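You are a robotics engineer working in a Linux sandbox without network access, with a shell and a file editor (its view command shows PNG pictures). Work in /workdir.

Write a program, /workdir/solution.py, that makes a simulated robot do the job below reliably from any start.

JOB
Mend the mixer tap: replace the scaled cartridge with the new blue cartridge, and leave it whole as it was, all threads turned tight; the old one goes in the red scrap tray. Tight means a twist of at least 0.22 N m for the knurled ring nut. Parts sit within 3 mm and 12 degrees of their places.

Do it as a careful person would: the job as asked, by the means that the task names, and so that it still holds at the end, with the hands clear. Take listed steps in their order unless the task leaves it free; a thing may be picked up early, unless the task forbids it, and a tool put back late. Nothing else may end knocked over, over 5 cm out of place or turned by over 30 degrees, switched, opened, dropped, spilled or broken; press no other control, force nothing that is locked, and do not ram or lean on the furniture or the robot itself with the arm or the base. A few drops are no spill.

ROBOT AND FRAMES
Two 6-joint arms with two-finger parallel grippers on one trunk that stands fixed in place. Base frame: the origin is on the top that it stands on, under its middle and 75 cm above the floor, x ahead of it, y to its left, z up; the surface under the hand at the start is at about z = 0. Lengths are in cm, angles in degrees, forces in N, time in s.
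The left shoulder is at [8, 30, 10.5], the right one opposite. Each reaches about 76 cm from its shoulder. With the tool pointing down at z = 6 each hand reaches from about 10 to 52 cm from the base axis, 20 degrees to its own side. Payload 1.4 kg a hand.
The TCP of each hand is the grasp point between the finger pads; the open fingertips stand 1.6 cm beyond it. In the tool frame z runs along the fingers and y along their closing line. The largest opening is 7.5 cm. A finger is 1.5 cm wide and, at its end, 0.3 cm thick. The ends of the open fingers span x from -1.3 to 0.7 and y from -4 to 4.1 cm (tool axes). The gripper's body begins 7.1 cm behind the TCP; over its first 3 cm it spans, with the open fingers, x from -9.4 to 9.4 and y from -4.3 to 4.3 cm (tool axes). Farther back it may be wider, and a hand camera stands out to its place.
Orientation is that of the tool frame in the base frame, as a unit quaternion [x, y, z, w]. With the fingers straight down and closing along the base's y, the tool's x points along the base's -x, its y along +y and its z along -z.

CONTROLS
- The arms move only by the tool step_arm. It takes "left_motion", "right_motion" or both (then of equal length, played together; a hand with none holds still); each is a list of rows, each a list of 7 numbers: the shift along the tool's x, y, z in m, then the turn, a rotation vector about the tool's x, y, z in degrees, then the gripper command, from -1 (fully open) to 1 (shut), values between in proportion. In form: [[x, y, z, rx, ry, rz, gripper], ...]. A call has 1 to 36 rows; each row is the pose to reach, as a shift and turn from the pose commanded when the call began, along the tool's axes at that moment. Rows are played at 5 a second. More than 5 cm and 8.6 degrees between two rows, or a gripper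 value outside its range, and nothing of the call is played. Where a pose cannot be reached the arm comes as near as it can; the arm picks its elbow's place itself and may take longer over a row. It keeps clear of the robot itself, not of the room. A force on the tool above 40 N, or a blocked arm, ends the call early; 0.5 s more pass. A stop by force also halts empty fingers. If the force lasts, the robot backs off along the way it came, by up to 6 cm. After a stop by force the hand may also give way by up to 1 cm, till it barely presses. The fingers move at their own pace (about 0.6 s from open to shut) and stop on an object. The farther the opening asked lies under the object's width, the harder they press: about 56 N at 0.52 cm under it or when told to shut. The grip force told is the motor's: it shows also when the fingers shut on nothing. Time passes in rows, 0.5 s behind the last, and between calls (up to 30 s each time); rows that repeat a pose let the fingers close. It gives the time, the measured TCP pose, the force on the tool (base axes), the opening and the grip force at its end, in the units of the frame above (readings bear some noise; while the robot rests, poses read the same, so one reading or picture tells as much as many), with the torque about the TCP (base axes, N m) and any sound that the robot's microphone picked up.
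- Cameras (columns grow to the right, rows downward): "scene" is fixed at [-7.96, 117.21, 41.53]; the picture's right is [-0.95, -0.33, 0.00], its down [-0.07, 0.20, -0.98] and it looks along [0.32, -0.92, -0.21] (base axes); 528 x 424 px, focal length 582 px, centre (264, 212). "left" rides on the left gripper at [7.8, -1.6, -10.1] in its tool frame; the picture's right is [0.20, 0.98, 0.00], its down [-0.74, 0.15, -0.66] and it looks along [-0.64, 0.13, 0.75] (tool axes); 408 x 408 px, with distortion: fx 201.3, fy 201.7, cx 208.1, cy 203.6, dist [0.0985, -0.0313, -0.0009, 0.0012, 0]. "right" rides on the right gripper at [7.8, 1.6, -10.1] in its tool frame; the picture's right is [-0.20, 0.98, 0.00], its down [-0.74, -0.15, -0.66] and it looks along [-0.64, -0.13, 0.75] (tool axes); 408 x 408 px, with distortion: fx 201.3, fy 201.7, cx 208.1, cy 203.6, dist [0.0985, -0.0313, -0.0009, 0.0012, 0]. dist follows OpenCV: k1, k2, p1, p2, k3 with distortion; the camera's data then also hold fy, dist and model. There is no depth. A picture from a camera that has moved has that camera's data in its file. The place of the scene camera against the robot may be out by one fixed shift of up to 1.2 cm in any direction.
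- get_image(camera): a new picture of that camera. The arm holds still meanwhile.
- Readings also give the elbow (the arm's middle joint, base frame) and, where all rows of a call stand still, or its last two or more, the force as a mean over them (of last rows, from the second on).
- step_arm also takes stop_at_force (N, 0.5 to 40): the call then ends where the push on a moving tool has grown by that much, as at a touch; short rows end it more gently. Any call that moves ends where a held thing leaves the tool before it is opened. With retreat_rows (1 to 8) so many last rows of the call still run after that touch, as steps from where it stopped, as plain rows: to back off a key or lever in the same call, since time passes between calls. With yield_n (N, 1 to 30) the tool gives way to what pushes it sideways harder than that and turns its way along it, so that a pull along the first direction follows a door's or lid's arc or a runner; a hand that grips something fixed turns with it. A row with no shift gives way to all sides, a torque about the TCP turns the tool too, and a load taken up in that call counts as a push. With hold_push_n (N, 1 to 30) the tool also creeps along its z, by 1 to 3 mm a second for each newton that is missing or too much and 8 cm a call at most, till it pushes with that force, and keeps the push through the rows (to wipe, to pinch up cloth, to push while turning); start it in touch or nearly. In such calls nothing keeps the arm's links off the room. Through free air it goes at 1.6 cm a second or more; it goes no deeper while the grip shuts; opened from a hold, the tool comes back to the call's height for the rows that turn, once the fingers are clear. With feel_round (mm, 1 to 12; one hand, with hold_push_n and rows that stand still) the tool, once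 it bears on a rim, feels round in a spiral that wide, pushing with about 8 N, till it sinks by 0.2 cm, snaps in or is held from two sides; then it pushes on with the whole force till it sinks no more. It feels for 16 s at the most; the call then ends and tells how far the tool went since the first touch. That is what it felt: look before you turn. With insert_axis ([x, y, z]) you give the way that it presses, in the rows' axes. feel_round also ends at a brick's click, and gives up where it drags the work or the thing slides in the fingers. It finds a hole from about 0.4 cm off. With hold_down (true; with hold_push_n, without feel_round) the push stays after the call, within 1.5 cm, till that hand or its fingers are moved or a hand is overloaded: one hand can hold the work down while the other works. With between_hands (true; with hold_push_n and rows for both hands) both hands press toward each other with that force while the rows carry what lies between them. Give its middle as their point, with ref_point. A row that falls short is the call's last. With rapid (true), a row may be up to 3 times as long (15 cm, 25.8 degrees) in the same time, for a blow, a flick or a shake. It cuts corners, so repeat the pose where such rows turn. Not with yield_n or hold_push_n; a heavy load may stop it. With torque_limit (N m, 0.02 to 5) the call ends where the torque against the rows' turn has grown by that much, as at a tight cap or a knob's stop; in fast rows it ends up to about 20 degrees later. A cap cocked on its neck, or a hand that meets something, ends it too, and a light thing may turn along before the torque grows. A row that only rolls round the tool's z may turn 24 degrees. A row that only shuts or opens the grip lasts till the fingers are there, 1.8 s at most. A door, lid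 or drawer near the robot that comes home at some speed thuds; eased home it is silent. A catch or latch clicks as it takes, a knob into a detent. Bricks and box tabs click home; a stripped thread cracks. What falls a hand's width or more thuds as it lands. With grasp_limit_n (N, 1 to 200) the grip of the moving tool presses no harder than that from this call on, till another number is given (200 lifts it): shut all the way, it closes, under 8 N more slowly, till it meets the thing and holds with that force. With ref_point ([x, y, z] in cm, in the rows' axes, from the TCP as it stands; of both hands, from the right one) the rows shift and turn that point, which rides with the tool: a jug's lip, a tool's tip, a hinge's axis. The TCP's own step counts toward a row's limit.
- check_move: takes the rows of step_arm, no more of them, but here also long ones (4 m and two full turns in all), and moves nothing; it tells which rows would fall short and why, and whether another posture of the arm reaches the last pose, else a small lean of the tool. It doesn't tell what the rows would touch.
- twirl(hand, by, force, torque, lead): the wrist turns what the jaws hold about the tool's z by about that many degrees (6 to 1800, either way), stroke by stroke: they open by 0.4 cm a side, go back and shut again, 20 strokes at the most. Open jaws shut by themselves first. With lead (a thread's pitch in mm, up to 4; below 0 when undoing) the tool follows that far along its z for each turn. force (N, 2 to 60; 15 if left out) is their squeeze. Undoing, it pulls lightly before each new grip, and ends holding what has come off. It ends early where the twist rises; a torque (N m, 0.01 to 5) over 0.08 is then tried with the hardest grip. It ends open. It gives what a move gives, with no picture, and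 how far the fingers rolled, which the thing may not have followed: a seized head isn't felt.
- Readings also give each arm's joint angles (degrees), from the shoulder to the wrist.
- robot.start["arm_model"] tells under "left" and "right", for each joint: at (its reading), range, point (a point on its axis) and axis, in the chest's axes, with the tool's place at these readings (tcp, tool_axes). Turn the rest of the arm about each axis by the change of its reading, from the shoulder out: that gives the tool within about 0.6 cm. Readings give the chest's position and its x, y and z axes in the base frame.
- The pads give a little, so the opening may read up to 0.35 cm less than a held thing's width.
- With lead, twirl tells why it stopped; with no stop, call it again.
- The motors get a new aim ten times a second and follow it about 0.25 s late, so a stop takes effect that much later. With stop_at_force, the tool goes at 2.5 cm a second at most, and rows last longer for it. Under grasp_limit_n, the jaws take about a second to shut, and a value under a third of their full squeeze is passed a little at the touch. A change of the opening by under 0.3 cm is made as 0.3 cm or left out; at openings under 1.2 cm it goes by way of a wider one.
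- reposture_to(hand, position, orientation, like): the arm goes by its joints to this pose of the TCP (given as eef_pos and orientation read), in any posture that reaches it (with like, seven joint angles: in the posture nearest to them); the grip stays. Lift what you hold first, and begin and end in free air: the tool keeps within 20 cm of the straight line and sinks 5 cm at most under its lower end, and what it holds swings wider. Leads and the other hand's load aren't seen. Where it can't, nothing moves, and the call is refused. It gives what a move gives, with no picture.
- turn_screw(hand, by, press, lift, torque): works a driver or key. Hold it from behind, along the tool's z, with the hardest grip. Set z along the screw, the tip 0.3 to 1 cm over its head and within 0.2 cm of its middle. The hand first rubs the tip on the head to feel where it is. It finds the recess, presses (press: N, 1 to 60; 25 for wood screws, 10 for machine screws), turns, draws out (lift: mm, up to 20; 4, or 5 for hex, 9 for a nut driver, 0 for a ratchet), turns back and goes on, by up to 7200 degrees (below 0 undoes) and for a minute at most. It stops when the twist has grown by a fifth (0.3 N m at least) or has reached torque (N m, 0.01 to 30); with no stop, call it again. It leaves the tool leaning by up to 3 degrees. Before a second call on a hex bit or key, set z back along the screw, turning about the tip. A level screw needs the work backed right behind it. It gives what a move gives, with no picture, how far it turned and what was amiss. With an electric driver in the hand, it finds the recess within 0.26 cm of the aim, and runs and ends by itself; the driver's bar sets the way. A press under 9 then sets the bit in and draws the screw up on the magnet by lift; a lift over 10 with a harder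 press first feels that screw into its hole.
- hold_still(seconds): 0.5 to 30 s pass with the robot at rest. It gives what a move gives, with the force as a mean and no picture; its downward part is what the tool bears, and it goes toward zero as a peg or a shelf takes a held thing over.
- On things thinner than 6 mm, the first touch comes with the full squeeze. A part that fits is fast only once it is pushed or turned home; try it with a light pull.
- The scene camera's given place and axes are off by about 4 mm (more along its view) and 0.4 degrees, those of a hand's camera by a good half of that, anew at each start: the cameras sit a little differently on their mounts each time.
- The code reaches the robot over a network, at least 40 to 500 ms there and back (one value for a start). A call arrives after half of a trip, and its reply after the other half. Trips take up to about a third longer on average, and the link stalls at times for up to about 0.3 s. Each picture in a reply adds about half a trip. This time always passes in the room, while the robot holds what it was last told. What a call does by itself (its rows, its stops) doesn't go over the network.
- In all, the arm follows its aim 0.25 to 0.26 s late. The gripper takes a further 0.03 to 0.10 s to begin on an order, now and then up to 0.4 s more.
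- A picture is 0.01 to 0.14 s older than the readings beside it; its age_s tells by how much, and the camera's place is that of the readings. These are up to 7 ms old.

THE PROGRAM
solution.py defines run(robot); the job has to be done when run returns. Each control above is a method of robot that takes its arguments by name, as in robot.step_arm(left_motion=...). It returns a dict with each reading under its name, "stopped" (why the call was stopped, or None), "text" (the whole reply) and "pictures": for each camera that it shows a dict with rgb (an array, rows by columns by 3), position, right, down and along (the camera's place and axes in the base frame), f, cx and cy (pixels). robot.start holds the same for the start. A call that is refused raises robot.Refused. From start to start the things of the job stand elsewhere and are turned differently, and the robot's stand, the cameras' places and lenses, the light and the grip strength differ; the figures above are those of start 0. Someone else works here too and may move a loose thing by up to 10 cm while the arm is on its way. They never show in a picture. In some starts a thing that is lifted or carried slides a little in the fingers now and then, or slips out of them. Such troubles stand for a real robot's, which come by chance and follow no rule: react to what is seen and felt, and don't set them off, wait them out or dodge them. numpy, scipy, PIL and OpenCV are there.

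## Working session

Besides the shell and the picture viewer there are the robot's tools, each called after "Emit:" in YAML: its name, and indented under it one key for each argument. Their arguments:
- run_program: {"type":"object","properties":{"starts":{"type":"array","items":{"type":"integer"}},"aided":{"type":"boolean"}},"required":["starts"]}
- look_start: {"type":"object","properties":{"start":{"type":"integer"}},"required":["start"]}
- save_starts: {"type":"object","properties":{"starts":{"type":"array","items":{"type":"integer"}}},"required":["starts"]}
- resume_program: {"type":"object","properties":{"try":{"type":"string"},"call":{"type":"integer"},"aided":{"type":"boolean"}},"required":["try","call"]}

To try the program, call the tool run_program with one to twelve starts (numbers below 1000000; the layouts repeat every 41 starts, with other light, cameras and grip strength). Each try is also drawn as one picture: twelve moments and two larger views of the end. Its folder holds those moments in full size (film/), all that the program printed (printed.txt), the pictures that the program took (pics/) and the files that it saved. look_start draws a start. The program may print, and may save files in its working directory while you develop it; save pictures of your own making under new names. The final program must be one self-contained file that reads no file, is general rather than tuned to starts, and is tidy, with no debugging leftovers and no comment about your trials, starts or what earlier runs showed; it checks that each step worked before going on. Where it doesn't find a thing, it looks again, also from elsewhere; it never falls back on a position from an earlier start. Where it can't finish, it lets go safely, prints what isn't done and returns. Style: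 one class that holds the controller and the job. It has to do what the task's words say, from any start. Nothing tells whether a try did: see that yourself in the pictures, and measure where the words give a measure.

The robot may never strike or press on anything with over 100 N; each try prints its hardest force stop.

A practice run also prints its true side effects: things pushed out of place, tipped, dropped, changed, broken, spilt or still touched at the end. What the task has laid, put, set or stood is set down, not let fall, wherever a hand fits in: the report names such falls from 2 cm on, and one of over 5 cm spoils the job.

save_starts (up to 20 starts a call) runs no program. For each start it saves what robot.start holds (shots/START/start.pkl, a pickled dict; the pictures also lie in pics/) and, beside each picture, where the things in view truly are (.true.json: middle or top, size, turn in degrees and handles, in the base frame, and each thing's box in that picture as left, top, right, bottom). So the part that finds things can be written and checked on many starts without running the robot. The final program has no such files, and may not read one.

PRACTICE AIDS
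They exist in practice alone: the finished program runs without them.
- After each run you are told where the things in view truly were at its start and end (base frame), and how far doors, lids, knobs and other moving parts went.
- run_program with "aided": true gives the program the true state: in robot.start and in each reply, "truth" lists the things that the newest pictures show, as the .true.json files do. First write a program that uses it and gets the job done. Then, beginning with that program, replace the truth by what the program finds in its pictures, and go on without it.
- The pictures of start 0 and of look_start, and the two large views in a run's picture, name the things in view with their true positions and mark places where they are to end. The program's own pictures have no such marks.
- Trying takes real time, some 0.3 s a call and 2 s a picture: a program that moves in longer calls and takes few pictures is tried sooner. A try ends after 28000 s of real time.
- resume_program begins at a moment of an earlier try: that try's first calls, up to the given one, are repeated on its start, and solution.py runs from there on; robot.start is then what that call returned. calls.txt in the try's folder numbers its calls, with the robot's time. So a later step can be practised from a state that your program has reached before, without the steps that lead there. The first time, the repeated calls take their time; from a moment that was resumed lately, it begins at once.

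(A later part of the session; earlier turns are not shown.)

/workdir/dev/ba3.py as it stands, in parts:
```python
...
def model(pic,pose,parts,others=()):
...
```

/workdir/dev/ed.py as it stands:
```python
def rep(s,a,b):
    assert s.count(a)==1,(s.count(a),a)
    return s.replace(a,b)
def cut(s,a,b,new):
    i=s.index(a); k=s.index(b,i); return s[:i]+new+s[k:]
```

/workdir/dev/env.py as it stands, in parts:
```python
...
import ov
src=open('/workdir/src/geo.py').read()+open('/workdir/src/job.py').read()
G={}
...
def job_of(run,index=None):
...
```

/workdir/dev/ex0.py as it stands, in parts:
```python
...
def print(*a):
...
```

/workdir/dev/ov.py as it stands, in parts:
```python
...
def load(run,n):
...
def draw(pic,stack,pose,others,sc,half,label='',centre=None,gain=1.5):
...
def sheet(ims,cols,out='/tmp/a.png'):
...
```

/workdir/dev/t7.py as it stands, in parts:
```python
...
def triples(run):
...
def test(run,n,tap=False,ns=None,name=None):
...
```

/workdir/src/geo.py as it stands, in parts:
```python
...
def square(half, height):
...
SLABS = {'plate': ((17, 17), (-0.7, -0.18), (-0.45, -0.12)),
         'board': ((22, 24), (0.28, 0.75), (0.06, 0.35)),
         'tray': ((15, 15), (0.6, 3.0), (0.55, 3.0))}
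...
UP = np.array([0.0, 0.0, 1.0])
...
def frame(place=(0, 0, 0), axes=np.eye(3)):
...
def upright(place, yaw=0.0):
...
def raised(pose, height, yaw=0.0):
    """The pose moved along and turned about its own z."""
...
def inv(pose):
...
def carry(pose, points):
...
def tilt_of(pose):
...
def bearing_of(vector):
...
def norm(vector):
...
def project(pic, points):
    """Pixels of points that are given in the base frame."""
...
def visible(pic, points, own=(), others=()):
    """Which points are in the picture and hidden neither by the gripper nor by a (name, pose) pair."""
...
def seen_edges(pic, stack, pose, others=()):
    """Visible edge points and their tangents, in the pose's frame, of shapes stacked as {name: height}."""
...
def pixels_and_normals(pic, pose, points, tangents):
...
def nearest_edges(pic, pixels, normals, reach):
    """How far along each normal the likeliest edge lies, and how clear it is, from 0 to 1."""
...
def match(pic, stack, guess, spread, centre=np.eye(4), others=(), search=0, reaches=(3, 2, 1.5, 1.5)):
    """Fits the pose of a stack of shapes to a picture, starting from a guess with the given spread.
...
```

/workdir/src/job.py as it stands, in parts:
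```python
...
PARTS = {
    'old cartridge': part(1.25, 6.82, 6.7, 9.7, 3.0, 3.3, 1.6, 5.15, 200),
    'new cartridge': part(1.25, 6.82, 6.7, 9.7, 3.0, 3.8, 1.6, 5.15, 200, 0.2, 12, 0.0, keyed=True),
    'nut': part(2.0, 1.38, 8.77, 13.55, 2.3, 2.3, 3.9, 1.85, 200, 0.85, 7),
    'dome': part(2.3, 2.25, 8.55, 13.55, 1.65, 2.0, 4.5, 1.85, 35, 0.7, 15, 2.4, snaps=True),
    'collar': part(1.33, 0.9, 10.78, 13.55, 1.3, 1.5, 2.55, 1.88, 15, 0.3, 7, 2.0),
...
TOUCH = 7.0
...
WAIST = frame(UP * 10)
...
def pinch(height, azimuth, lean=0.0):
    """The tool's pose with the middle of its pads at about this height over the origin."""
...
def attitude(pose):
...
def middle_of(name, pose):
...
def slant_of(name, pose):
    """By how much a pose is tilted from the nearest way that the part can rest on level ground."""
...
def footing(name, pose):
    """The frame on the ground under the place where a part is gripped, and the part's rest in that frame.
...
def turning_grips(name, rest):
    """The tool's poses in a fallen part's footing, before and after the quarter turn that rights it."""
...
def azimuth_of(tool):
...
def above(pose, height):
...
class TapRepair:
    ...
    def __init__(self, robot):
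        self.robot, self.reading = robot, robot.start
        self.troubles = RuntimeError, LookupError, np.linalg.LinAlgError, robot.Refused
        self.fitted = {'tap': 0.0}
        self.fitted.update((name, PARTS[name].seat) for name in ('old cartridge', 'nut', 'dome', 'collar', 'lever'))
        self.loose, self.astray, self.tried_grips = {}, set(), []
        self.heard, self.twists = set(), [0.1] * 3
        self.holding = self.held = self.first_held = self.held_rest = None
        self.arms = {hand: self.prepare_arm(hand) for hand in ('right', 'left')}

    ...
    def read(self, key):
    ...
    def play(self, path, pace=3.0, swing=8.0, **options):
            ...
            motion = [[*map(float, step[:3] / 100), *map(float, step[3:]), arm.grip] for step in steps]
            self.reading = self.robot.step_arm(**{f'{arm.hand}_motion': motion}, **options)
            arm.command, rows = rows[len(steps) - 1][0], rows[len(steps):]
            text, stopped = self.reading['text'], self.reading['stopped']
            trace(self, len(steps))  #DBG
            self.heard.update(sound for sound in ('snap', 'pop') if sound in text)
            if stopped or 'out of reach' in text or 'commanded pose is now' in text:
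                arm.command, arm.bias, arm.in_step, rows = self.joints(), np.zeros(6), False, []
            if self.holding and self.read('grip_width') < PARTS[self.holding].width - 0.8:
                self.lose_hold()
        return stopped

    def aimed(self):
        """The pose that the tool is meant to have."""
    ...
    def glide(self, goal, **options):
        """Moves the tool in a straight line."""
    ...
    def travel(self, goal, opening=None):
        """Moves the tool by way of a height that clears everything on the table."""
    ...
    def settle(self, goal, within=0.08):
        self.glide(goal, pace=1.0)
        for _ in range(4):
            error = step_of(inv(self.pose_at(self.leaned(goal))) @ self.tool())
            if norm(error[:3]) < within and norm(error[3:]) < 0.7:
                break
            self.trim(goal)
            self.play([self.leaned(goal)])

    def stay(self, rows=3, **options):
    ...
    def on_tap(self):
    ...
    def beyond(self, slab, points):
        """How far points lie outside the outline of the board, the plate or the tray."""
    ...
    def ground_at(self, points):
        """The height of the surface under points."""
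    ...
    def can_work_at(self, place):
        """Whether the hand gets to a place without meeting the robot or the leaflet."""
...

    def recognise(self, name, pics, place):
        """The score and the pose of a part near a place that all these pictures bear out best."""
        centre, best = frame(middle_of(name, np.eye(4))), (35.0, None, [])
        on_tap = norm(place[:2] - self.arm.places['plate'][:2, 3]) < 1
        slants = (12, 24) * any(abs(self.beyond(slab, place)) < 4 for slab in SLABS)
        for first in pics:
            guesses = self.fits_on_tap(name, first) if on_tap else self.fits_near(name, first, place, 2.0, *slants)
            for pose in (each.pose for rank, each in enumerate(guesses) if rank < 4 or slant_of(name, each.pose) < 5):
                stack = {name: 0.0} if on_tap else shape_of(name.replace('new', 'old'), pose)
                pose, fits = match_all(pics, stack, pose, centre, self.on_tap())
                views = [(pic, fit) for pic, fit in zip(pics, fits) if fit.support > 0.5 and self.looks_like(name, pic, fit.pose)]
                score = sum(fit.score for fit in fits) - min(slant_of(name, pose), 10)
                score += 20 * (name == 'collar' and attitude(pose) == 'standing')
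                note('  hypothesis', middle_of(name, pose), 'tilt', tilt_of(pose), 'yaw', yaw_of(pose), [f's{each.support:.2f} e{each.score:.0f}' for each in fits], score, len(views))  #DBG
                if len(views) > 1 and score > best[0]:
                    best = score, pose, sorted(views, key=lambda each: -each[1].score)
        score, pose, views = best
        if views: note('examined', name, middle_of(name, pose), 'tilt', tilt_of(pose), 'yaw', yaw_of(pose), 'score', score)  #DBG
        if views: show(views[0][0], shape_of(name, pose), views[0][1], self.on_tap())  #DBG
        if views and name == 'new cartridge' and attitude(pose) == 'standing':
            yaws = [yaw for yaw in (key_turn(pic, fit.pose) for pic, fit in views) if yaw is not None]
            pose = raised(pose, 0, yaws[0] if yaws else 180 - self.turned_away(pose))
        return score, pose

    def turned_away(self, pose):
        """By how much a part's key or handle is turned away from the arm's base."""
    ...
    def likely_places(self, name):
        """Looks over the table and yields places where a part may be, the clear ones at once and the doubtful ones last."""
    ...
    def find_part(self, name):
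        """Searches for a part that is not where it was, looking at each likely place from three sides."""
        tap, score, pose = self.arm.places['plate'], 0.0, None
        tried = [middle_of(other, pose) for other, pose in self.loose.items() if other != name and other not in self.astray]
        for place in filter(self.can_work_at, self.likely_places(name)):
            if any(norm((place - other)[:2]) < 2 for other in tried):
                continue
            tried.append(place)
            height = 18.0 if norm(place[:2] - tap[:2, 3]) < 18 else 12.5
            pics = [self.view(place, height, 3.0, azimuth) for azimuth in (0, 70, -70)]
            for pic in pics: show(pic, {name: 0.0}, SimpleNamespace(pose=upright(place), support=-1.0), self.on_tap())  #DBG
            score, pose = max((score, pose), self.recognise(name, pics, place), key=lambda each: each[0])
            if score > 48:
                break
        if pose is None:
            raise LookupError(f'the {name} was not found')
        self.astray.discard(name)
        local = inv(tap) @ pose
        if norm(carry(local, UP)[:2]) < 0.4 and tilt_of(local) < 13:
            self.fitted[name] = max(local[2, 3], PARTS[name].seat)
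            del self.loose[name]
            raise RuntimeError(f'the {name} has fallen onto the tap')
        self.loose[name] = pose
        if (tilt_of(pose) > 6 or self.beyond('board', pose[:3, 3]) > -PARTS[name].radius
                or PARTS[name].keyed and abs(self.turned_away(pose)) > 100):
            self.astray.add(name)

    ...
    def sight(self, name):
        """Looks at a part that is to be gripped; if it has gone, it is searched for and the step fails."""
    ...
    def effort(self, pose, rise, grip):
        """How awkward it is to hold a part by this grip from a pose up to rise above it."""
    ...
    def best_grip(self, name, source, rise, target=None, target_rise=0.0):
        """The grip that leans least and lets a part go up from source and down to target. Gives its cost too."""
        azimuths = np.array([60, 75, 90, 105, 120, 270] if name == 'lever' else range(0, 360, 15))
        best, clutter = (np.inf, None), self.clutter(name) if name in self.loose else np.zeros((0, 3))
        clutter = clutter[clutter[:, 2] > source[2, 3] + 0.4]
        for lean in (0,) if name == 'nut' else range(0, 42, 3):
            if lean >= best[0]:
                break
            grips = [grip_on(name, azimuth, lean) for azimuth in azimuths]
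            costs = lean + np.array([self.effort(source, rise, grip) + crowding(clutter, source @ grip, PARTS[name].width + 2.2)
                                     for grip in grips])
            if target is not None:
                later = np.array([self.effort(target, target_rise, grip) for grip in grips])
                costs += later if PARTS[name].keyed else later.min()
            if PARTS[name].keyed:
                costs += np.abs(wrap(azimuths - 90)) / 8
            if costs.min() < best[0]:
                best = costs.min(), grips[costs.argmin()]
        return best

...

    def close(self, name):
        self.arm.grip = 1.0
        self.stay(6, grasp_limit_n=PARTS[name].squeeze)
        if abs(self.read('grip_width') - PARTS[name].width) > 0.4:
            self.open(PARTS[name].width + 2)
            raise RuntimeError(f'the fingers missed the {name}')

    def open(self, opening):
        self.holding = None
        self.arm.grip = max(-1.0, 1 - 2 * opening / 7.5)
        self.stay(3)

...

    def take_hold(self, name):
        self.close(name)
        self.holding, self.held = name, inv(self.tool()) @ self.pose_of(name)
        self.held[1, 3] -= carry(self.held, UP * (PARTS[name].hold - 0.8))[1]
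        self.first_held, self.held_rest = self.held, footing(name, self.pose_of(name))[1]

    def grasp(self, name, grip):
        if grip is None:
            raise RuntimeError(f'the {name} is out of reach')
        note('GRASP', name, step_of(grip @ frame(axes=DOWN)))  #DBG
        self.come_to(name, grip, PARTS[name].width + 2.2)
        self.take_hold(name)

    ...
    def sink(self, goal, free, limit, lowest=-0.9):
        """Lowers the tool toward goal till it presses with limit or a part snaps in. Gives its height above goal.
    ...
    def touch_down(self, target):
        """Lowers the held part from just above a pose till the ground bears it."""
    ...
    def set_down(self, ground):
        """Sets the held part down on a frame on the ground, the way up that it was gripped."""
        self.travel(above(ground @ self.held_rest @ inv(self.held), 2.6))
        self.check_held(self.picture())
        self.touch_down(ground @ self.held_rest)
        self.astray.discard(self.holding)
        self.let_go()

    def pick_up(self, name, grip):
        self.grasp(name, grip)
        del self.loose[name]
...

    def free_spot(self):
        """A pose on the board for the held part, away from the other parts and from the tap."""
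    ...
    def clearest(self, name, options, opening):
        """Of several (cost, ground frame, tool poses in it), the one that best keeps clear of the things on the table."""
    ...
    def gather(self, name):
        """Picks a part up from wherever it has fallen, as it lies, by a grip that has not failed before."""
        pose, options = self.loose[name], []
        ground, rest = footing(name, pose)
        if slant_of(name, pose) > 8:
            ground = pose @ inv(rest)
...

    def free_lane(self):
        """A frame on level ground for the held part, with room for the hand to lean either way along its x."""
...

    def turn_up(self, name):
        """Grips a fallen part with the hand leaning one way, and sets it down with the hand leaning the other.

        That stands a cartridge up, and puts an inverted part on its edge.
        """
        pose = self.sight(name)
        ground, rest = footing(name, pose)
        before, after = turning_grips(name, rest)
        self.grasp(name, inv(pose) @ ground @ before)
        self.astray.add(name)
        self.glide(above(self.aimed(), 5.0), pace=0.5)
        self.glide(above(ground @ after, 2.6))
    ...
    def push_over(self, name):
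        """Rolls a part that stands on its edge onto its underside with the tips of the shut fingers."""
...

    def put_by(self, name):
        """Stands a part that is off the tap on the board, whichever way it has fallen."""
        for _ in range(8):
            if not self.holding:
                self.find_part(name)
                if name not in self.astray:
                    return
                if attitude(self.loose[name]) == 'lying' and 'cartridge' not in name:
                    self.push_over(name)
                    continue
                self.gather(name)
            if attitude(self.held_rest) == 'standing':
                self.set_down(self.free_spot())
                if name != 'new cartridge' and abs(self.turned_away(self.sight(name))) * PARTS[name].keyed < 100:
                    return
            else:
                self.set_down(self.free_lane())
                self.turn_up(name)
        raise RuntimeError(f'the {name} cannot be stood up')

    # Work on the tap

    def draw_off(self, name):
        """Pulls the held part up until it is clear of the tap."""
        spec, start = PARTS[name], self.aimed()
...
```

```bash
cd /workdir/dev && cat > t11.py <<'EOF'
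from env import *
job=job_of('024_start52',340); arm=job.arm
print(job.holding,{k:v[:3,3] for k,v in job.loose.items()},arm.places['board'][:3,3],arm.model.range)
tools = turning_grips(job.holding, job.held_rest) + [job.held_rest @ inv(job.held)]
print([azimuth_of(t) for t in tools])
for reach in (20,24,28,32):
  for bearing in (-60,-40,70,80,90):
    place = carry(upright(arm.base, bearing), [reach, 0, 0])
    print(reach,bearing,place[:2],[[round(min(99,job.effort(upright(place+UP*job.ground_at(place),bearing+side),3.5,t))) for t in tools] for side in (65,90,115,-65,-90,-115,0,180)])
EOF
OMP_NUM_THREADS=1 python3 t11.py
```

```text
nut {'new cartridge': array([35.28, 38.06,  1.69]), 'lever': array([35.37, 51.61,  1.71]), 'collar': array([31.7 , 42.11,  1.9 ]), 'dome': array([20.04, 50.78,  1.87])} [27.56 43.86  0.64] [[-148.  173.]
 [ -88.  118.]
 [   2.  175.]
 [ -88.   88.]
 [   2.  178.]
 [-118.  118.]]
[np.float64(0.0), np.float64(0.0), np.float64(-149.97624023145804)]
20 -60 [16.02 12.68] [[2, 7, 5], [3, 99, 3], [5, 99, 2], [2, 7, 99], [3, 99, 7], [5, 99, 6], [99, 0, 99], [99, 99, 2]]
20 -40 [21.34 17.14] [[2, 7, 5], [3, 99, 3], [5, 99, 2], [2, 7, 99], [3, 99, 7], [5, 99, 6], [99, 0, 99], [99, 99, 2]]
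20 70 [12.86 48.79] [[2, 7, 5], [3, 99, 3], [5, 99, 2], [2, 7, 99], [3, 99, 7], [5, 99, 6], [99, 0, 99], [99, 99, 2]]
20 80 [ 9.49 49.7 ] [[2, 7, 5], [3, 99, 3], [5, 99, 2], [2, 7, 99], [3, 99, 7], [5, 99, 6], [99, 0, 99], [99, 99, 2]]
20 90 [ 6.02 50.  ] [[2, 7, 5], [3, 99, 3], [5, 99, 2], [2, 7, 99], [3, 99, 7], [5, 99, 6], [99, 0, 99], [99, 99, 2]]
24 -60 [18.02  9.22] [[2, 6, 5], [4, 99, 3], [5, 99, 2], [2, 6, 99], [4, 99, 7], [5, 99, 6], [99, 0, 99], [99, 99, 2]]
24 -40 [24.41 14.57] [[2, 6, 5], [4, 99, 3], [5, 99, 2], [2, 6, 99], [4, 99, 7], [5, 99, 6], [99, 0, 99], [99, 99, 2]]
24 70 [14.23 52.55] [[2, 6, 5], [4, 99, 3], [5, 99, 2], [2, 6, 99], [4, 99, 7], [5, 99, 6], [99, 0, 99], [99, 99, 2]]
24 80 [10.19 53.64] [[2, 6, 5], [4, 99, 3], [5, 99, 2], [2, 6, 99], [4, 99, 7], [5, 99, 6], [99, 0, 99], [99, 99, 2]]
24 90 [ 6.02 54.  ] [[2, 6, 5], [4, 99, 3], [5, 99, 2], [2, 6, 99], [4, 99, 7], [5, 99, 6], [99, 0, 99], [99, 99, 2]]
28 -60 [20.02  5.75] [[3, 6, 5], [4, 99, 4], [6, 99, 2], [3, 6, 99], [4, 99, 8], [6, 99, 6], [99, 0, 99], [99, 99, 2]]
28 -40 [27.47 12.  ] [[3, 6, 5], [4, 99, 4], [6, 99, 2], [3, 6, 99], [4, 99, 8], [6, 99, 6], [99, 0, 99], [99, 99, 2]]
28 70 [15.6  56.31] [[3, 6, 5], [4, 99, 4], [6, 99, 2], [3, 6, 99], [4, 99, 8], [6, 99, 6], [99, 0, 99], [99, 99, 2]]
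28 80 [10.88 57.57] [[3, 6, 5], [4, 99, 4], [6, 99, 2], [3, 6, 99], [4, 99, 8], [6, 99, 6], [99, 0, 99], [99, 99, 2]]
28 90 [ 6.02 58.  ] [[3, 6, 5], [4, 99, 4], [6, 99, 2], [3, 6, 99], [4, 99, 8], [6, 99, 6], [99, 0, 99], [99, 99, 2]]
32 -60 [22.02  2.29] [[3, 6, 5], [4, 99, 4], [6, 99, 2], [3, 6, 99], [4, 99, 8], [6, 99, 6], [99, 0, 99], [99, 99, 2]]
32 -40 [30.53  9.43] [[99, 6, 5], [4, 99, 4], [6, 99, 2], [99, 6, 99], [4, 99, 8], [6, 99, 6], [99, 0, 99], [99, 99, 2]]
32 70 [16.96 60.07] [[3, 6, 5], [4, 99, 4], [6, 99, 2], [3, 6, 99], [4, 99, 8], [6, 99, 6], [99, 0, 99], [99, 99, 2]]
32 80 [11.58 61.51] [[3, 6, 5], [4, 99, 4], [6, 99, 2], [3, 6, 99], [4, 99, 8], [6, 99, 6], [99, 0, 99], [99, 99, 2]]
32 90 [ 6.02 62.  ] [[3, 6, 5], [4, 99, 4], [6, 99, 2], [3, 6, 99], [4, 99, 8], [6, 99, 6], [99, 0, 99], [99, 99, 2]]
```

```bash
cd /workdir && python3 - <<'EOF'
import sys; sys.path.insert(0,'dev')
from ed import rep,cut
s=open('src/job.py').read()
s=cut(s,"    def free_lane(self):","    def turn_up(self, name):",'''    def is_roomy(self, name, place):
        """Whether the ground round a place is level, and clear of the other parts."""
        around = place + [corner for corner, _ in square(4.5, 0)]
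        others = [middle_of(other, pose) for other, pose in self.loose.items() if other != name]
        return (np.ptp(self.ground_at(around)) == 0 and self.beyond('plate', place) > 2
                and all(norm((place - other)[:2]) > 7 for other in others))

    def free_lane(self, later_tools=()):
        """A frame on level ground for the held part, with room for the hand now and in later poses."""
        arm, options = self.arm, []
        tools = [*later_tools, self.held_rest @ inv(self.held)]
        for reach in range(18, 37, 3):
            for bearing in range(-72, 110, 6):
                place = carry(upright(arm.base, bearing), [reach, 0, 0])
                if self.is_roomy(self.holding, place) and self.can_work_at(place):
                    cost = abs(reach - 27) / 2 + 4 * (self.beyond('board', place) > 0)
                    options += [(cost, upright(place + UP * self.ground_at(place), bearing + aside), tools)
                                for aside in (45, 60, 72, -45, -60, -72)]
        return self.clearest(self.holding, options, PARTS[self.holding].width + 2.2)[0]

    def carry_clear(self, name):
        """Takes a part that leans or has no room by its middle, and leaves it to settle on level ground."""
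        spec, pose = PARTS[name], self.loose[name]
        ground = upright(carry(pose, UP * spec.height / 2) - UP * spec.radius, bearing_of(pose[:3, 1 if name == 'lever' else 2]))
        options = [(abs(lean) + abs(aside), ground, [pinch(spec.radius, side + aside, lean)])
                   for side in (0, 180) for aside in (0, -15, 15) for lean in range(-24, 25, 12)]
        self.pick_up(name, inv(pose) @ ground @ self.clearest(name, options, spec.width + 2.2)[1][0], slack=spec.width - 0.6)
        self.held_rest = inv(ground) @ pose
        self.set_down(self.free_lane())

''')
s=cut(s,"    def put_by(self, name):","    # Work on the tap",'''    def put_by(self, name):
        """Stands a part that is off the tap on the board, whichever way it has fallen."""
        for _ in range(10):
            if not self.holding:
                self.find_part(name)
                pose = self.loose[name]
                if name not in self.astray:
                    return
                if 'cartridge' in name or attitude(pose) != 'lying' and slant_of(name, pose) < 28:
                    self.gather(name)
                elif slant_of(name, pose) < 10 and self.is_roomy(name, pose[:3, 3]):
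                    self.push_over(name)
                else:
                    self.carry_clear(name)
            elif tilt_of(self.held_rest) < 1:
                self.set_down(self.free_spot())
                self.astray.discard(name)
                if name != 'new cartridge' and abs(self.turned_away(self.sight(name))) * PARTS[name].keyed < 100:
                    return
            else:
                self.turn_up(name)
        raise RuntimeError(f'the {name} cannot be stood up')

''')
s=rep(s,'''        self.touch_down(ground @ self.held_rest)
        self.astray.discard(self.holding)
''','''        self.touch_down(ground @ self.held_rest)
''')
s=cut(s,"    def turn_up(self, name):","        ground, rest = footing(name, pose)\n        before, after",'''    def turn_up(self, name):
        """Lays the held part down, grips it with the hand leaning one way, and sets it down with the hand leaning the other.

        That stands a cartridge up, and puts an inverted part on its edge.
        """
        if not PARTS[name].keyed:
            self.held = raised(self.held, 0, -azimuth_of(self.held_rest @ inv(self.held)))
        self.set_down(self.free_lane(turning_grips(name, self.held_rest)))
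        pose = self.sight(name)
''')
s=rep(s,'''        self.grasp(name, inv(pose) @ ground @ before)
        self.astray.add(name)
''','''        self.grasp(name, inv(pose) @ ground @ before)
''')
s=cut(s,"    def close(self, name):","    def open(self, opening):","")
s=cut(s,"    def take_hold(self, name):","        self.holding, self.held = name,",'''    def take_hold(self, name, slack=0.4):
        """Shuts the fingers, which must stop within slack of the part's width."""
        self.arm.grip = 1.0
        self.stay(6, grasp_limit_n=PARTS[name].squeeze)
        self.held_width = float(self.read('grip_width'))
        if abs(self.held_width - PARTS[name].width) > slack:
            self.open(PARTS[name].width + 2)
            raise RuntimeError(f'the fingers missed the {name}')
''')
s=rep(s,"self.read('grip_width') < PARTS[self.holding].width - 0.8:","self.read('grip_width') < max(self.held_width - 0.8, 0.4):")
s=rep(s,"self.holding = self.held = self.first_held = self.held_rest = None","self.holding = self.held = self.first_held = self.held_rest = self.held_width = None")
s=rep(s,"    def grasp(self, name, grip):","    def grasp(self, name, grip, **options):")
s=rep(s,"""PARTS[name].width + 2.2)
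        self.take_hold(name)""","""PARTS[name].width + 2.2)
        self.take_hold(name, **options)""")
s=rep(s,"""    def pick_up(self, name, grip):
        self.grasp(name, grip)""","""    def pick_up(self, name, grip, **options):
        self.grasp(name, grip, **options)""")
s=rep(s,"""        self.glide(goal, pace=1.0)
        for _ in range(4):""","""        if self.glide(goal, pace=1.0):
            raise RuntimeError('the hand met something on its way')
        for _ in range(4):""")
s=rep(s,"""        slants = (12, 24) * any(abs(self.beyond(slab, place)) < 4 for slab in SLABS)
""","""        slants = () if self.is_roomy(name, place) else (12, 24, 38)
""")
s=rep(s,"""        tried = [middle_of(other, pose) for other, pose in self.loose.items() if other != name and other not in self.astray]
        for place in filter(self.can_work_at, self.likely_places(name)):
            if any(norm((place - other)[:2]) < 2 for other in tried):
                continue
            tried.append(place)
""","""        tried = [(middle_of(other, at), 1.0) for other, at in self.loose.items() if other != name and other not in self.astray]
        for place in filter(self.can_work_at, self.likely_places(name)):
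            if any(norm((place - other)[:2]) < gap for other, gap in tried):
                continue
            tried.append((place, 2.0))
""")
s=rep(s,"""                score += 20 * (name == 'collar' and attitude(pose) == 'standing')
""","""                score += 20 * (name == 'collar' and attitude(pose) == 'standing')
                if on_tap and score > best[0]:
                    score -= max(sum(self.tap_score(pic) - self.tap_score(pic, (name, pose)) for pic in pics), 0)
""")
s=rep(s,"    def recognise(self, name, pics, place):",'''    def tap_score(self, pic, *hiding):
        """How well a picture bears out those edges of the tap that no (name, pose) pair hides."""
        return match(pic, self.fitted, self.arm.places['plate'], (0.6, 0.6, 0.2, 0.2, 0.2, 2), WAIST, hiding, 6).score

    def recognise(self, name, pics, place):''')
open('src/job.py','w').write(s)
EOF
cat dev/t7.py; grep -h -B1 -E "fallen onto" runs/02[1-4]*/log.txt | grep -v '\[fit' | cut -c1-150;  grep -E "examined.* (8|9|1[0-4])\.[0-9]+ *\] tilt" runs/02[1-4]*/log.txt | cut -c1-170
```

```text
"""t7.py RUN:n ... : recognise on stored triples (first picture number n); n@tap uses the tap's place"""
from env import *
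import time
NAMES={'mixer lever':'lever','red collar ring':'collar','dome cover':'dome','knurled ring nut':'nut','scaled cartridge':'old cartridge','blue cartridge':'new cartridge'}
H=[]
G['note']=lambda *a: H.append(a) if 'hypothesis' in a[0] else None
def triples(run):
    fs=sorted(glob.glob(f'/workdir/runs/{run}/fit*.pkl')); out=[]; cur=[]
    for f in fs:
        if f.endswith(('sea.pkl','boa.pkl','tra.pkl')): continue
        d=pickle.load(open(f,'rb'))
        if d['fit'] and d['fit']['support']==-1:
            cur.append(int(f.split('fit')[-1][:3]))
            if len(cur)==3: out.append(cur[0]); cur=[]
    return out
def test(run,n,tap=False,ns=None,name=None):
    L=[load(run,k) for k in (ns or (n,n+1,n+2))]; d=L[0][1]; job=job_of(run,d['call']); name=name or list(d['stack'])[0]
    place=job.arm.places['plate'][:3,3] if tap else d['fit']['pose'][:3,3]
    if not job.can_work_at(place): return
    t=[t for t in d['truth'] if NAMES.get(t['name'])==name and norm(place[:2]-t['centre'][:2])<4.5]
    H.clear(); t0=time.time(); p=job.recognise(name,[l[0] for l in L],place)[1]
    top=sorted(H,key=lambda h:-h[-2]); o=next((h for h in top if abs(h[3]-top[0][3])>45),None)
    print(run[-2:],n,name,'TRUE t%d'%t[0]['tilt'] if t else 'false','->',None if p is None else 't%.0f'%tilt_of(p),'| best %.0f v%d t%.0f'%(top[0][-2],top[0][-1],top[0][3]),'other %.0f t%.0f'%(o[-2],o[3]) if o else '','%.0fs'%(time.time()-t0),flush=True)
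    return L,p
if __name__=='__main__':
    for run in sys.argv[1:]:
        seen=set()
        for n in triples(run):
            d=load(run,n)[1]; key=(list(d['stack'])[0],*np.round(d['fit']['pose'][:2,3]/3), tuple(t['tilt']//30 for t in d['truth'] if NAMES.get(t['name'])==list(d['stack'])[0]))
            if key in seen: continue
            seen.add(key); test(run,n)
TROUBLE the new cartridge has fallen onto the tap ['refit', 'put_by', 'find_part']
--
TROUBLE the nut has fallen onto the tap ['remove', 'put_by', 'find_part']
--
TROUBLE the lever has fallen onto the tap ['remove', 'put_by', 'find_part']
--
TROUBLE the nut has fallen onto the tap ['remove', 'put_by', 'find_part']
--
TROUBLE the nut has fallen onto the tap ['remove', 'put_by', 'find_part']
runs/024_start55/log.txt:examined nut [22.02 -0.76  9.98] tilt 0.75 yaw -103.62 score 85.77
runs/024_start56/log.txt:examined lever [19.6  -0.44 13.77] tilt 1.44 yaw -86.77 score 109.99
runs/024_start56/log.txt:examined collar [22.41 -0.31 12.35] tilt 23.21 yaw -84.03 score 113.68
runs/024_start56/log.txt:examined nut [21.8  -0.27 10.11] tilt 19.77 yaw -83.86 score 51.62
runs/024_start56/log.txt:examined nut [21.82 -0.21 10.14] tilt 20.19 yaw -84.14 score 48.83
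runs/024_start56/log.txt:examined nut [22.47  0.26  9.75] tilt 2.32 yaw -83.41 score 53.06
runs/024_start56/log.txt:examined nut [22.3   0.18  9.67] tilt 1.34 yaw -83.39 score 53.18
runs/024_start57/log.txt:examined nut [21.54 -2.79 10.22] tilt 0.38 yaw -70.96 score 93.65
```

```bash
cd /workdir/dev && cat > t12.py <<'EOF'
from t7 import *
for run in sys.argv[1:]:
    k=0
    for n in triples(run):
        d=load(run,n)[1]; job=job_of(run,d['call'])
        if norm(d['fit']['pose'][:2,3]-job.arm.places['plate'][:2,3])<1:
            k+=1
            if k<9: test(run,n)
EOF
(OMP_NUM_THREADS=1 python3 t12.py 024_start56 024_start54 > /tmp/o0 & OMP_NUM_THREADS=1 python3 t12.py 024_start55 024_start57 > /tmp/o1; OMP_NUM_THREADS=1 python3 -c "
from t7 import *
test('024_start57',31); test('024_start57',37); test('024_start58',366);test('024_start58',331)" >>/tmp/o1; wait); cat /tmp/o0 /tmp/o1
```

```text
56 20 lever TRUE t0 -> None | best 15 v3 t16  24s
56 36 collar TRUE t22 -> t23 | best 94 v3 t23  15s
56 86 nut false -> None | best 31 v3 t15  12s
56 93 nut false -> None | best 35 v2 t29  15s
56 98 nut false -> None | best 33 v3 t2  17s
56 106 nut false -> None | best 35 v3 t2  16s
56 167 new cartridge false -> None | best 20 v0 t33  13s
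55 92 nut TRUE t0 -> None | best 34 v3 t2  13s
57 20 lever false -> None | best -18 v0 t2  5s
57 37 lever false -> None | best -12 v0 t5  5s
57 45 lever false -> None | best -19 v1 t2  5s
57 59 lever false -> None | best -15 v0 t1  5s
57 68 lever false -> None | best -17 v0 t32  7s
57 76 lever false -> None | best -15 v0 t16  9s
57 96 lever false -> None | best -5 v0 t2  7s
57 168 nut TRUE t0 -> None | best 32 v3 t8  13s
57 31 lever TRUE t48 -> t179 | best 49 v3 t179 other 48 t26 36s
57 37 lever false -> None | best -12 v0 t5  8s
58 366 lever TRUE t38 -> None | best 34 v2 t178 other 15 t16 35s
58 331 lever TRUE t90 -> t88 | best 45 v3 t88 other 27 t23 34s
```

```bash
cd /workdir/dev && cat > t13.py <<'EOF'
from t7 import *
ims=[]
for run,n in (('024_start57',31),('024_start58',366)):
    for k in range(3):
        pic,d=load(run,n+k); ims.append(draw(pic,{},d['fit']['pose'],[],3,75,str(n+k),project(pic,d['fit']['pose'][None,:3,3])[0],gain=1.1))
sheet(ims,3)
for run,n,m in (('024_start56',20,23),('024_start56',36,39),('024_start55',92,95),('024_start57',168,171),('024_start56',86,89),('024_start56',93,96),('024_start56',98,101),('024_start56',106,109)):
    d=load(run,m)[1]; job=job_of(run,load(run,n)[1]['call']); name=list(load(run,n)[1]['stack'])[0]; out=[]
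    for k in range(3):
        pic=load(run,n+k)[0]
        tap=match(pic, job.fitted, job.arm.places['plate'], (0.6, 0.6, 0.2, 0.2, 0.2, 2), WAIST, (), 6).pose
        f=match(pic,{name:0.},d['fit']['pose'],(0.3,0.3,0.3,2,2,2),frame(UP),job.on_tap(),4)
        pts,tan=seen_edges(pic,job.fitted,tap); hid=~visible(pic,carry(tap,pts),[(name,f.pose)])
        g,c=nearest_edges(pic,*pixels_and_normals(pic,tap,pts[hid],tan[hid]),1.5)
        out.append(f'{hid.sum()} {np.mean((abs(g)<0.75)&(c>0.3)):.2f} {(c*np.exp(-0.5*g**2)-0.4).sum():.0f} (own {f.support:.2f} {f.score:.0f})')
    print(run,n,name,out)
EOF
OMP_NUM_THREADS=1 python3 t13.py
```

```text
024_start56 20 lever ['20 0.10 -4 (own 0.70 8)', '55 0.45 5 (own 0.85 25)', '2 1.00 0 (own 0.95 10)']
024_start56 36 collar ['43 0.33 -1 (own 0.92 34)', '40 0.10 -5 (own 0.95 36)', '44 0.23 -3 (own 0.89 33)']
024_start55 92 nut ['1 0.00 -0 (own 0.00 0)', '36 0.72 7 (own 0.00 0)', '4 0.50 0 (own 0.00 0)']
024_start57 168 nut ['24 0.79 7 (own 0.00 0)', '39 0.79 11 (own 0.00 0)', '2 0.00 1 (own 0.00 0)']
024_start56 86 nut ['107 0.85 47 (own 0.63 20)', '154 0.80 59 (own 0.73 31)', '104 0.89 43 (own 0.49 4)']
024_start56 93 nut ['115 0.83 48 (own 0.58 17)', '145 0.85 60 (own 0.76 33)', '106 0.84 41 (own 0.53 10)']
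024_start56 98 nut ['122 0.80 44 (own 0.40 9)', '115 0.88 48 (own 0.36 -2)', '133 0.78 48 (own 0.65 23)']
024_start56 106 nut ['77 0.49 9 (own 0.60 17)', '41 0.68 8 (own 0.79 9)', '52 0.52 6 (own 0.59 18)']
```

View /tmp/a.png

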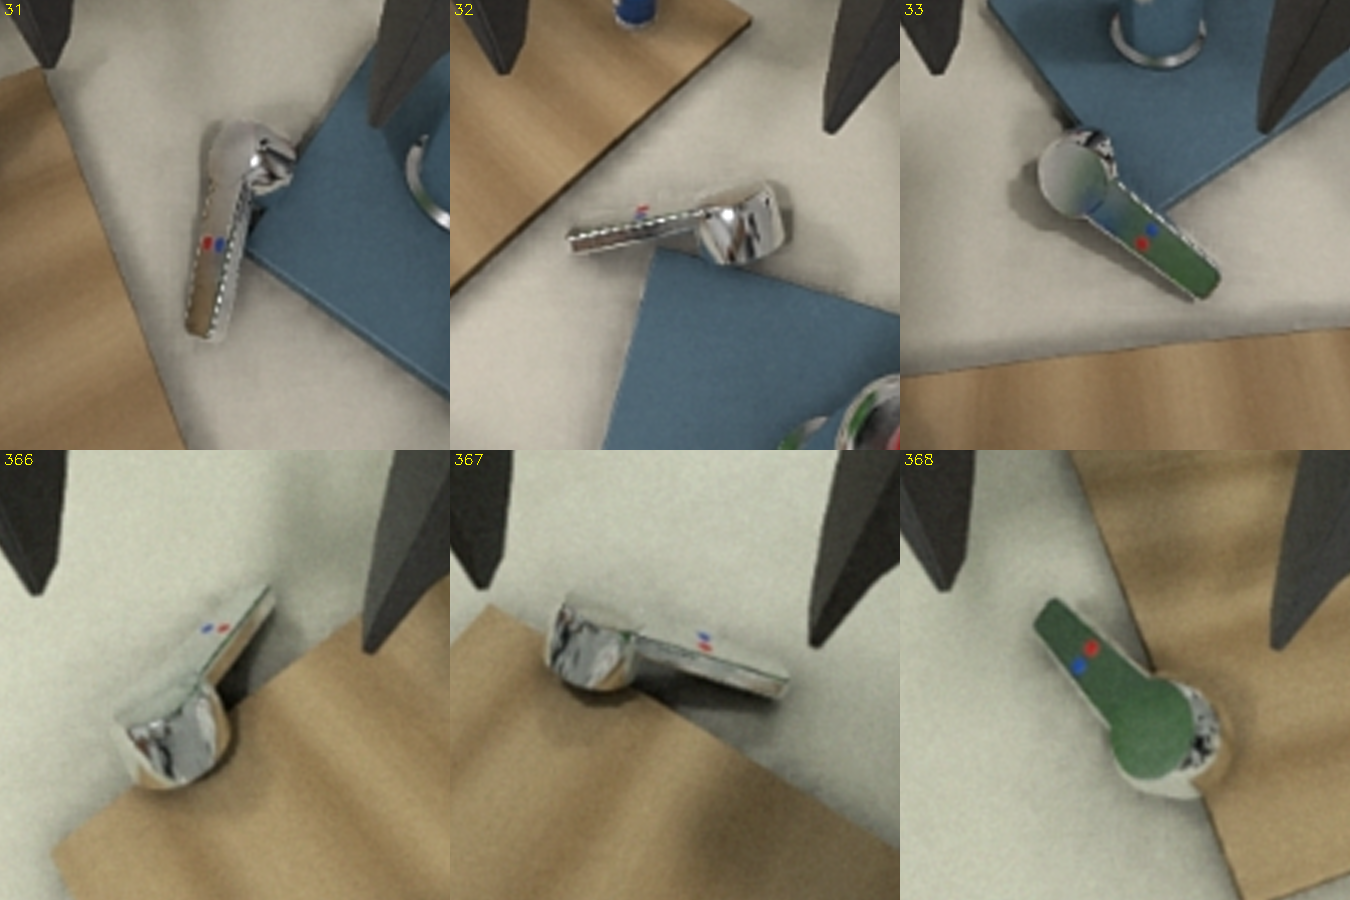

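```bash
cd /workdir && python3 - <<'EOF'
import sys; sys.path.insert(0,'dev')
from ed import rep,cut
s=open('src/job.py').read()
s=rep(s,'''        self.pick_up(name, inv(pose) @ ground @ self.clearest(name, options, spec.width + 2.2)[1][0], slack=spec.width - 0.6)
        self.held_rest = inv(ground) @ pose
''','''        goal = ground @ self.clearest(name, options, spec.width + 2.6)[1][0]
        self.travel(above(goal, 4.5), spec.width + 2.6)
        self.settle(above(goal, max(self.sink(goal, 1.5, TOUCH, 0.0), 0)), 0.2)
        self.take_hold(name, slack=spec.width - 0.6)
        self.held_rest = inv(ground) @ self.loose.pop(name)
        self.glide(above(self.aimed(), 2.0), pace=0.5)
''')
s=rep(s,"    def grasp(self, name, grip, **options):","    def grasp(self, name, grip):")
s=rep(s,"self.take_hold(name, **options)","self.take_hold(name)")
s=rep(s,"""    def pick_up(self, name, grip, **options):
        self.grasp(name, grip, **options)""","""    def pick_up(self, name, grip):
        self.grasp(name, grip)""")
s=rep(s,'''                if 'cartridge' in name or attitude(pose) != 'lying' and slant_of(name, pose) < 28:
                    self.gather(name)
                elif slant_of(name, pose) < 10 and self.is_roomy(name, pose[:3, 3]):
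                    self.push_over(name)
                else:
                    self.carry_clear(name)
''','''                if 'cartridge' in name or tilt_of(pose) < 28 or pose[2, 3] > 7:
                    self.gather(name)
                elif slant_of(name, pose) > 10 or not self.is_roomy(name, pose[:3, 3], 3.0):
                    self.carry_clear(name)
                elif attitude(pose) == 'lying':
                    self.push_over(name)
                else:
                    self.gather(name)
''')
s=cut(s,"    def is_roomy(self, name, place):","    def free_lane(",'''    def is_roomy(self, name, place, reach=4.5):
        """Whether the ground within reach of a place is level, and clear of the tap and the other parts."""
        around = place + [corner for corner, _ in square(reach, 0)]
        others = [middle_of(other, pose) for other, pose in self.loose.items() if other != name]
        return (np.ptp(self.ground_at(around)) == 0 and self.beyond('plate', place) > reach
                and all(norm((place - other)[:2]) > reach + 2.5 for other in others))

''')
open('src/job.py','w').write(s)
EOF
cd dev; sed -i "s/job=job_of(run,d\['call'\])/job=job_of(run,d['call']-1)/" t7.py t12.py
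(OMP_NUM_THREADS=1 python3 t12.py 024_start56 024_start54 > /tmp/o0 & OMP_NUM_THREADS=1 python3 t12.py 024_start55 > /tmp/o1; OMP_NUM_THREADS=1 python3 -c "
from t7 import *
test('024_start57',168)
for run,c in (('024_start52',340),):
    job=job_of(run,c); G['note']=print
    job.held = raised(job.held, 0, -azimuth_of(job.held_rest @ inv(job.held))); print(azimuth_of(job.held_rest @ inv(job.held)))
    t=time.time(); job.free_lane(turning_grips('nut',job.held_rest)); print(time.time()-t)
    job.held=raised(job.held,0,180); job.free_lane(turning_grips('nut',job.held_rest)); print(time.time()-t)
    job.free_lane()
" >>/tmp/o1 2>&1; wait); cat /tmp/o0 /tmp/o1
```

```text
56 20 lever TRUE t0 -> t1 | best 110 v3 t1  16s
56 36 collar TRUE t22 -> t23 | best 94 v3 t23  21s
56 86 nut false -> None | best 31 v3 t15  17s
56 93 nut false -> None | best 35 v2 t29  13s
56 98 nut false -> None | best 33 v3 t2  18s
56 106 nut false -> None | best 35 v3 t18  16s
56 167 new cartridge false -> None | best 20 v0 t33  9s
55 92 nut TRUE t0 -> t1 | best 86 v3 t1  17s
57 168 nut TRUE t0 -> t0 | best 94 v3 t0  18s
1.5894790049979988e-10
clearest 13.784197453475219 [-1.4  52.83  0.54] 63.0 [ 0.51  0.    1.9   0.   36.    0.  ]
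2.146944522857666
clearest 19.248642073659617 [-2.32 55.68  0.54] 48.00000000000001 [ 0.51  0.    1.9   0.   36.    0.  ]
4.626243591308594
clearest 9.496286300833765 [24.21 40.5   1.64] 102.0 [   0.13    0.02    1.72   -2.83    0.08 -179.98]
```

```bash
cd /workdir/dev && cat > t14.py <<'EOF'
from env import *
ims=[]
for run,n in (('024_start56',85),('024_start56',84),('024_start58',345),('024_start58',343)):
    pic,d=load(run,n); im=np.uint8(np.clip(pic.rgb*1.1,0,255)).copy()
    for x in range(-20,50,10):
        for y in range(40,100,10):
            p=project(pic,np.array([[x,y,0.]]))[0]
            if 0<p[0]<408 and 0<p[1]<408: cv2.circle(im,tuple(np.int32(p)),2,(255,0,0),-1); cv2.putText(im,f'{x},{y}',tuple(np.int32(p)),0,0.3,(255,0,255))
    ims.append(im)
sheet(ims,4)
EOF
python3 t14.py
```

```text
(no output)
```

View /tmp/a.png

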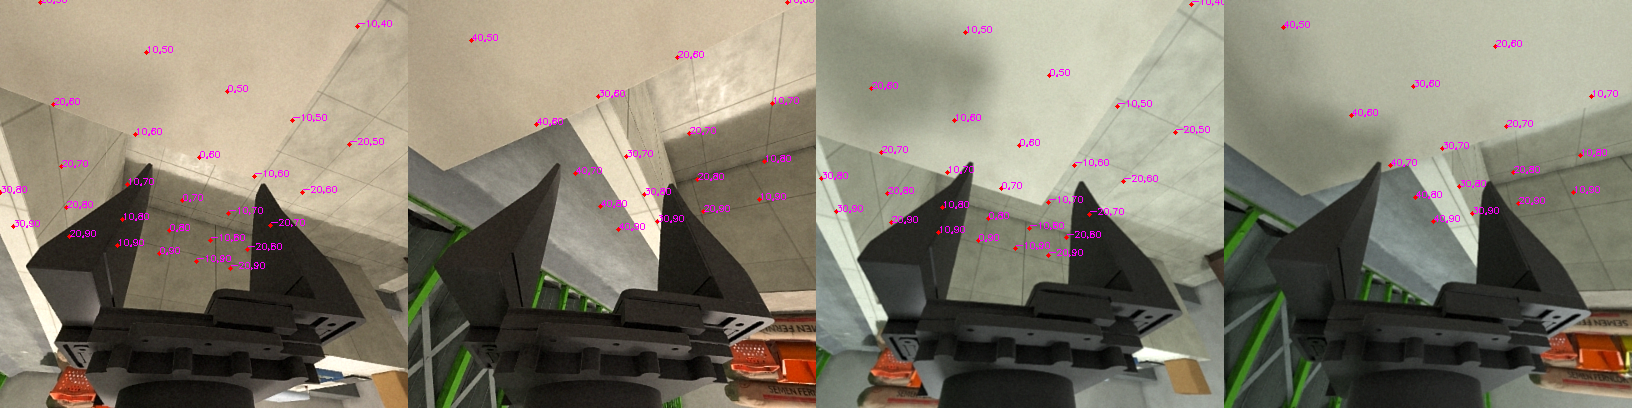

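```bash
cd /workdir && python3 - <<'EOF'
import sys; sys.path.insert(0,'dev')
from ed import rep,cut
s=open('src/job.py').read()
s=rep(s,'''                if self.is_roomy(self.holding, place) and self.can_work_at(place):
''','''                on_table = place[0] > 2 and place[1] < arm.places['board'][1, 3] + 24
                if on_table and self.can_work_at(place) and self.is_roomy(self.holding, place):
''')
open('src/job.py','w').write(s)
EOF
for r in 54 55 57 58; do echo == $r; grep -E "^=====|TROUBLE|DROP" runs/024_start$r/log.txt | grep -v "slipped" | cut -c1-150 | grep -B2 TROUBLE | uniq -c | head -30; done
```

```text
== 54
      1     #601 t1254.9 n22 l [30.21 10.27 16.67] err [ 8.55 13.63  1.47] [  0.3  -2.5 -23.3] F [-4.0, 0.3, -2.9] T [0.02, -0.07, 0.0] w 0.00 40.50 DROPPED 
      1 ===== 8 refit ['nut'] call 744 cpu 296.89
      1 TROUBLE the nut has moved ['refit', 'pick_up', 'grasp', 'come_to', 'sight']
      1 --
      1 DROP lever [24.29, 45.71, 17.8]
      1     #1082 t2126.5 n28 l [30.18 10.36 17.39] err [-4.98 36.11  0.58] [  1.6   0.4 -16.8] F [2.1, 1.7, 1.1] T [0.04, -0.05, 0.04] w 0.00 40.90 DROPPED 
      1 TROUBLE the plate was not found ['refit', 'p', 'put_on', 'aim', 'tap_in', 'find_flat']
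      1 TROUBLE the lever does not sit right in the fingers ['refit', 'p', 'put_on', 'aim']
      1 TROUBLE the lever has moved ['refit', 'put_by', 'sight']
== 55
      1 DROP nut [23.83, -0.18, 18.86]
      1     #403 t779.3 n17 l [26.41 26.57 20.  ] err [ -3.03 -25.5   -1.58] [-3.3  3.5 28.1] F [-4.0, 4.3, -4.4] T [0.0, -0.04, 0.03] w 0.00 44.00 DROPPED 
      1 TROUBLE the nut has fallen onto the tap ['remove', 'put_by', 'find_part']
== 57
      1 DROP lever [26.59, 5.65, 19.27]
      1     #45 t111.6 n17 l [27.09 24.15 20.  ] err [ -0.68 -17.62  -0.72] [-0.1 -2.3 13.9] F [-1.3, 2.1, -3.3] T [0.02, -0.03, 0.06] w 0.00 38.70 DROPPED 
      5 TROUBLE the lever has moved ['remove', 'put_by', 'gather', 'pick_up', 'grasp', 'come_to', 'sight']
      1 --
      1 DROP nut [22.91, -2.07, 18.58]
      1     #570 t1699.5 n17 l [26.8  24.09 20.  ] err [ -4.   -25.29  -1.52] [-4.4  4.5 31.4] F [1.6, -2.4, 3.2] T [-0.01, -0.01, 0.05] w 0.00 39.30 DROPPED 
      1 TROUBLE the nut has fallen onto the tap ['remove', 'put_by', 'find_part']
      1 --
      1     #1333 t3057.3 n28 l [21.45 -2.71 17.57] err [12.17 33.15 -8.37] [ 2.   3.7 71.5] F [3.0, -0.3, 0.5] T [0.01, -0.04, 0.01] w 0.00 38.70 DROPPED 
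      1 ===== 11 refit ['lever'] call 1378 cpu 918.86
      6 TROUBLE 'lever' ['refit', 'put_by', 'find_part', 'likely_places']
== 58
      1 DROP lever [28.18, 29.23, 19.28]
      1     #44 t126.2 n16 l [26.59 34.82 20.  ] err [ 2.34 -5.17 -0.38] [-0.9  1.1  0.8] F [3.8, 0.0, 2.7] T [0.04, 0.08, 0.06] w 0.00 44.30 DROPPED ['head p
      1 TROUBLE the fingers missed the lever ['remove', 'put_by', 'gather', 'pick_up', 'grasp', 'take_hold', 'close']
      1 TROUBLE a place is out of reach ['remove', 'put_by', 'gather', 'pick_up', 'grasp', 'come_to', 'travel', 'leaned']
      1 --
      1 DROP dome [29.08, 28.5, 19.33]
      1     #315 t981.7 n17 l [26.72 34.63 20.  ] err [ 3.13 -5.75 -0.33] [ -0.    0.6 -14.3] F [1.2, -0.3, -0.3] T [0.08, -0.05, 0.04] w 0.00 0.00 DROPPED ['
      1 TROUBLE the dome has moved ['remove', 'put_by', 'gather', 'pick_up', 'grasp', 'come_to', 'sight']
      1 --
      1     #790 t2056.1 n22 l [26.15  6.8  16.93] err [11.24 22.44  1.04] [  1.6  -3.1 -27.7] F [3.5, -0.7, 1.6] T [0.0, -0.05, -0.04] w 0.00 43.70 DROPPED [
      1 ===== 8 refit ['nut'] call 944 cpu 519.65
      1 TROUBLE the nut has moved ['refit', 'pick_up', 'grasp', 'come_to', 'sight']
      1 --
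      1     #1222 t2992.0 n29 l [26.22  6.97 17.5 ] err [ 3.67 36.05  0.4 ] [ 0.5 -0.3 74. ] F [0.8, -0.1, -0.5] T [0.03, -0.03, 0.03] w 0.00 0.00 DROPPED ['h
      1 ===== 11 refit ['lever'] call 1319 cpu 612.78
      1 TROUBLE the lever has moved ['refit', 'pick_up', 'grasp', 'come_to', 'sight']
      1 DROP lever [20.69, 42.34, 14.81]
      1     #1342 t3302.4 n29 l [26.19  6.82 17.55] err [-5.26 36.37 -2.38] [ 0.3 -1.4 94.2] F [4.0, 1.5, 2.1] T [0.03, 0.02, 0.01] w 0.00 42.80 DROPPED ['hea
      1 TROUBLE the lever was not found ['refit', 'put_by', 'find_part']
```

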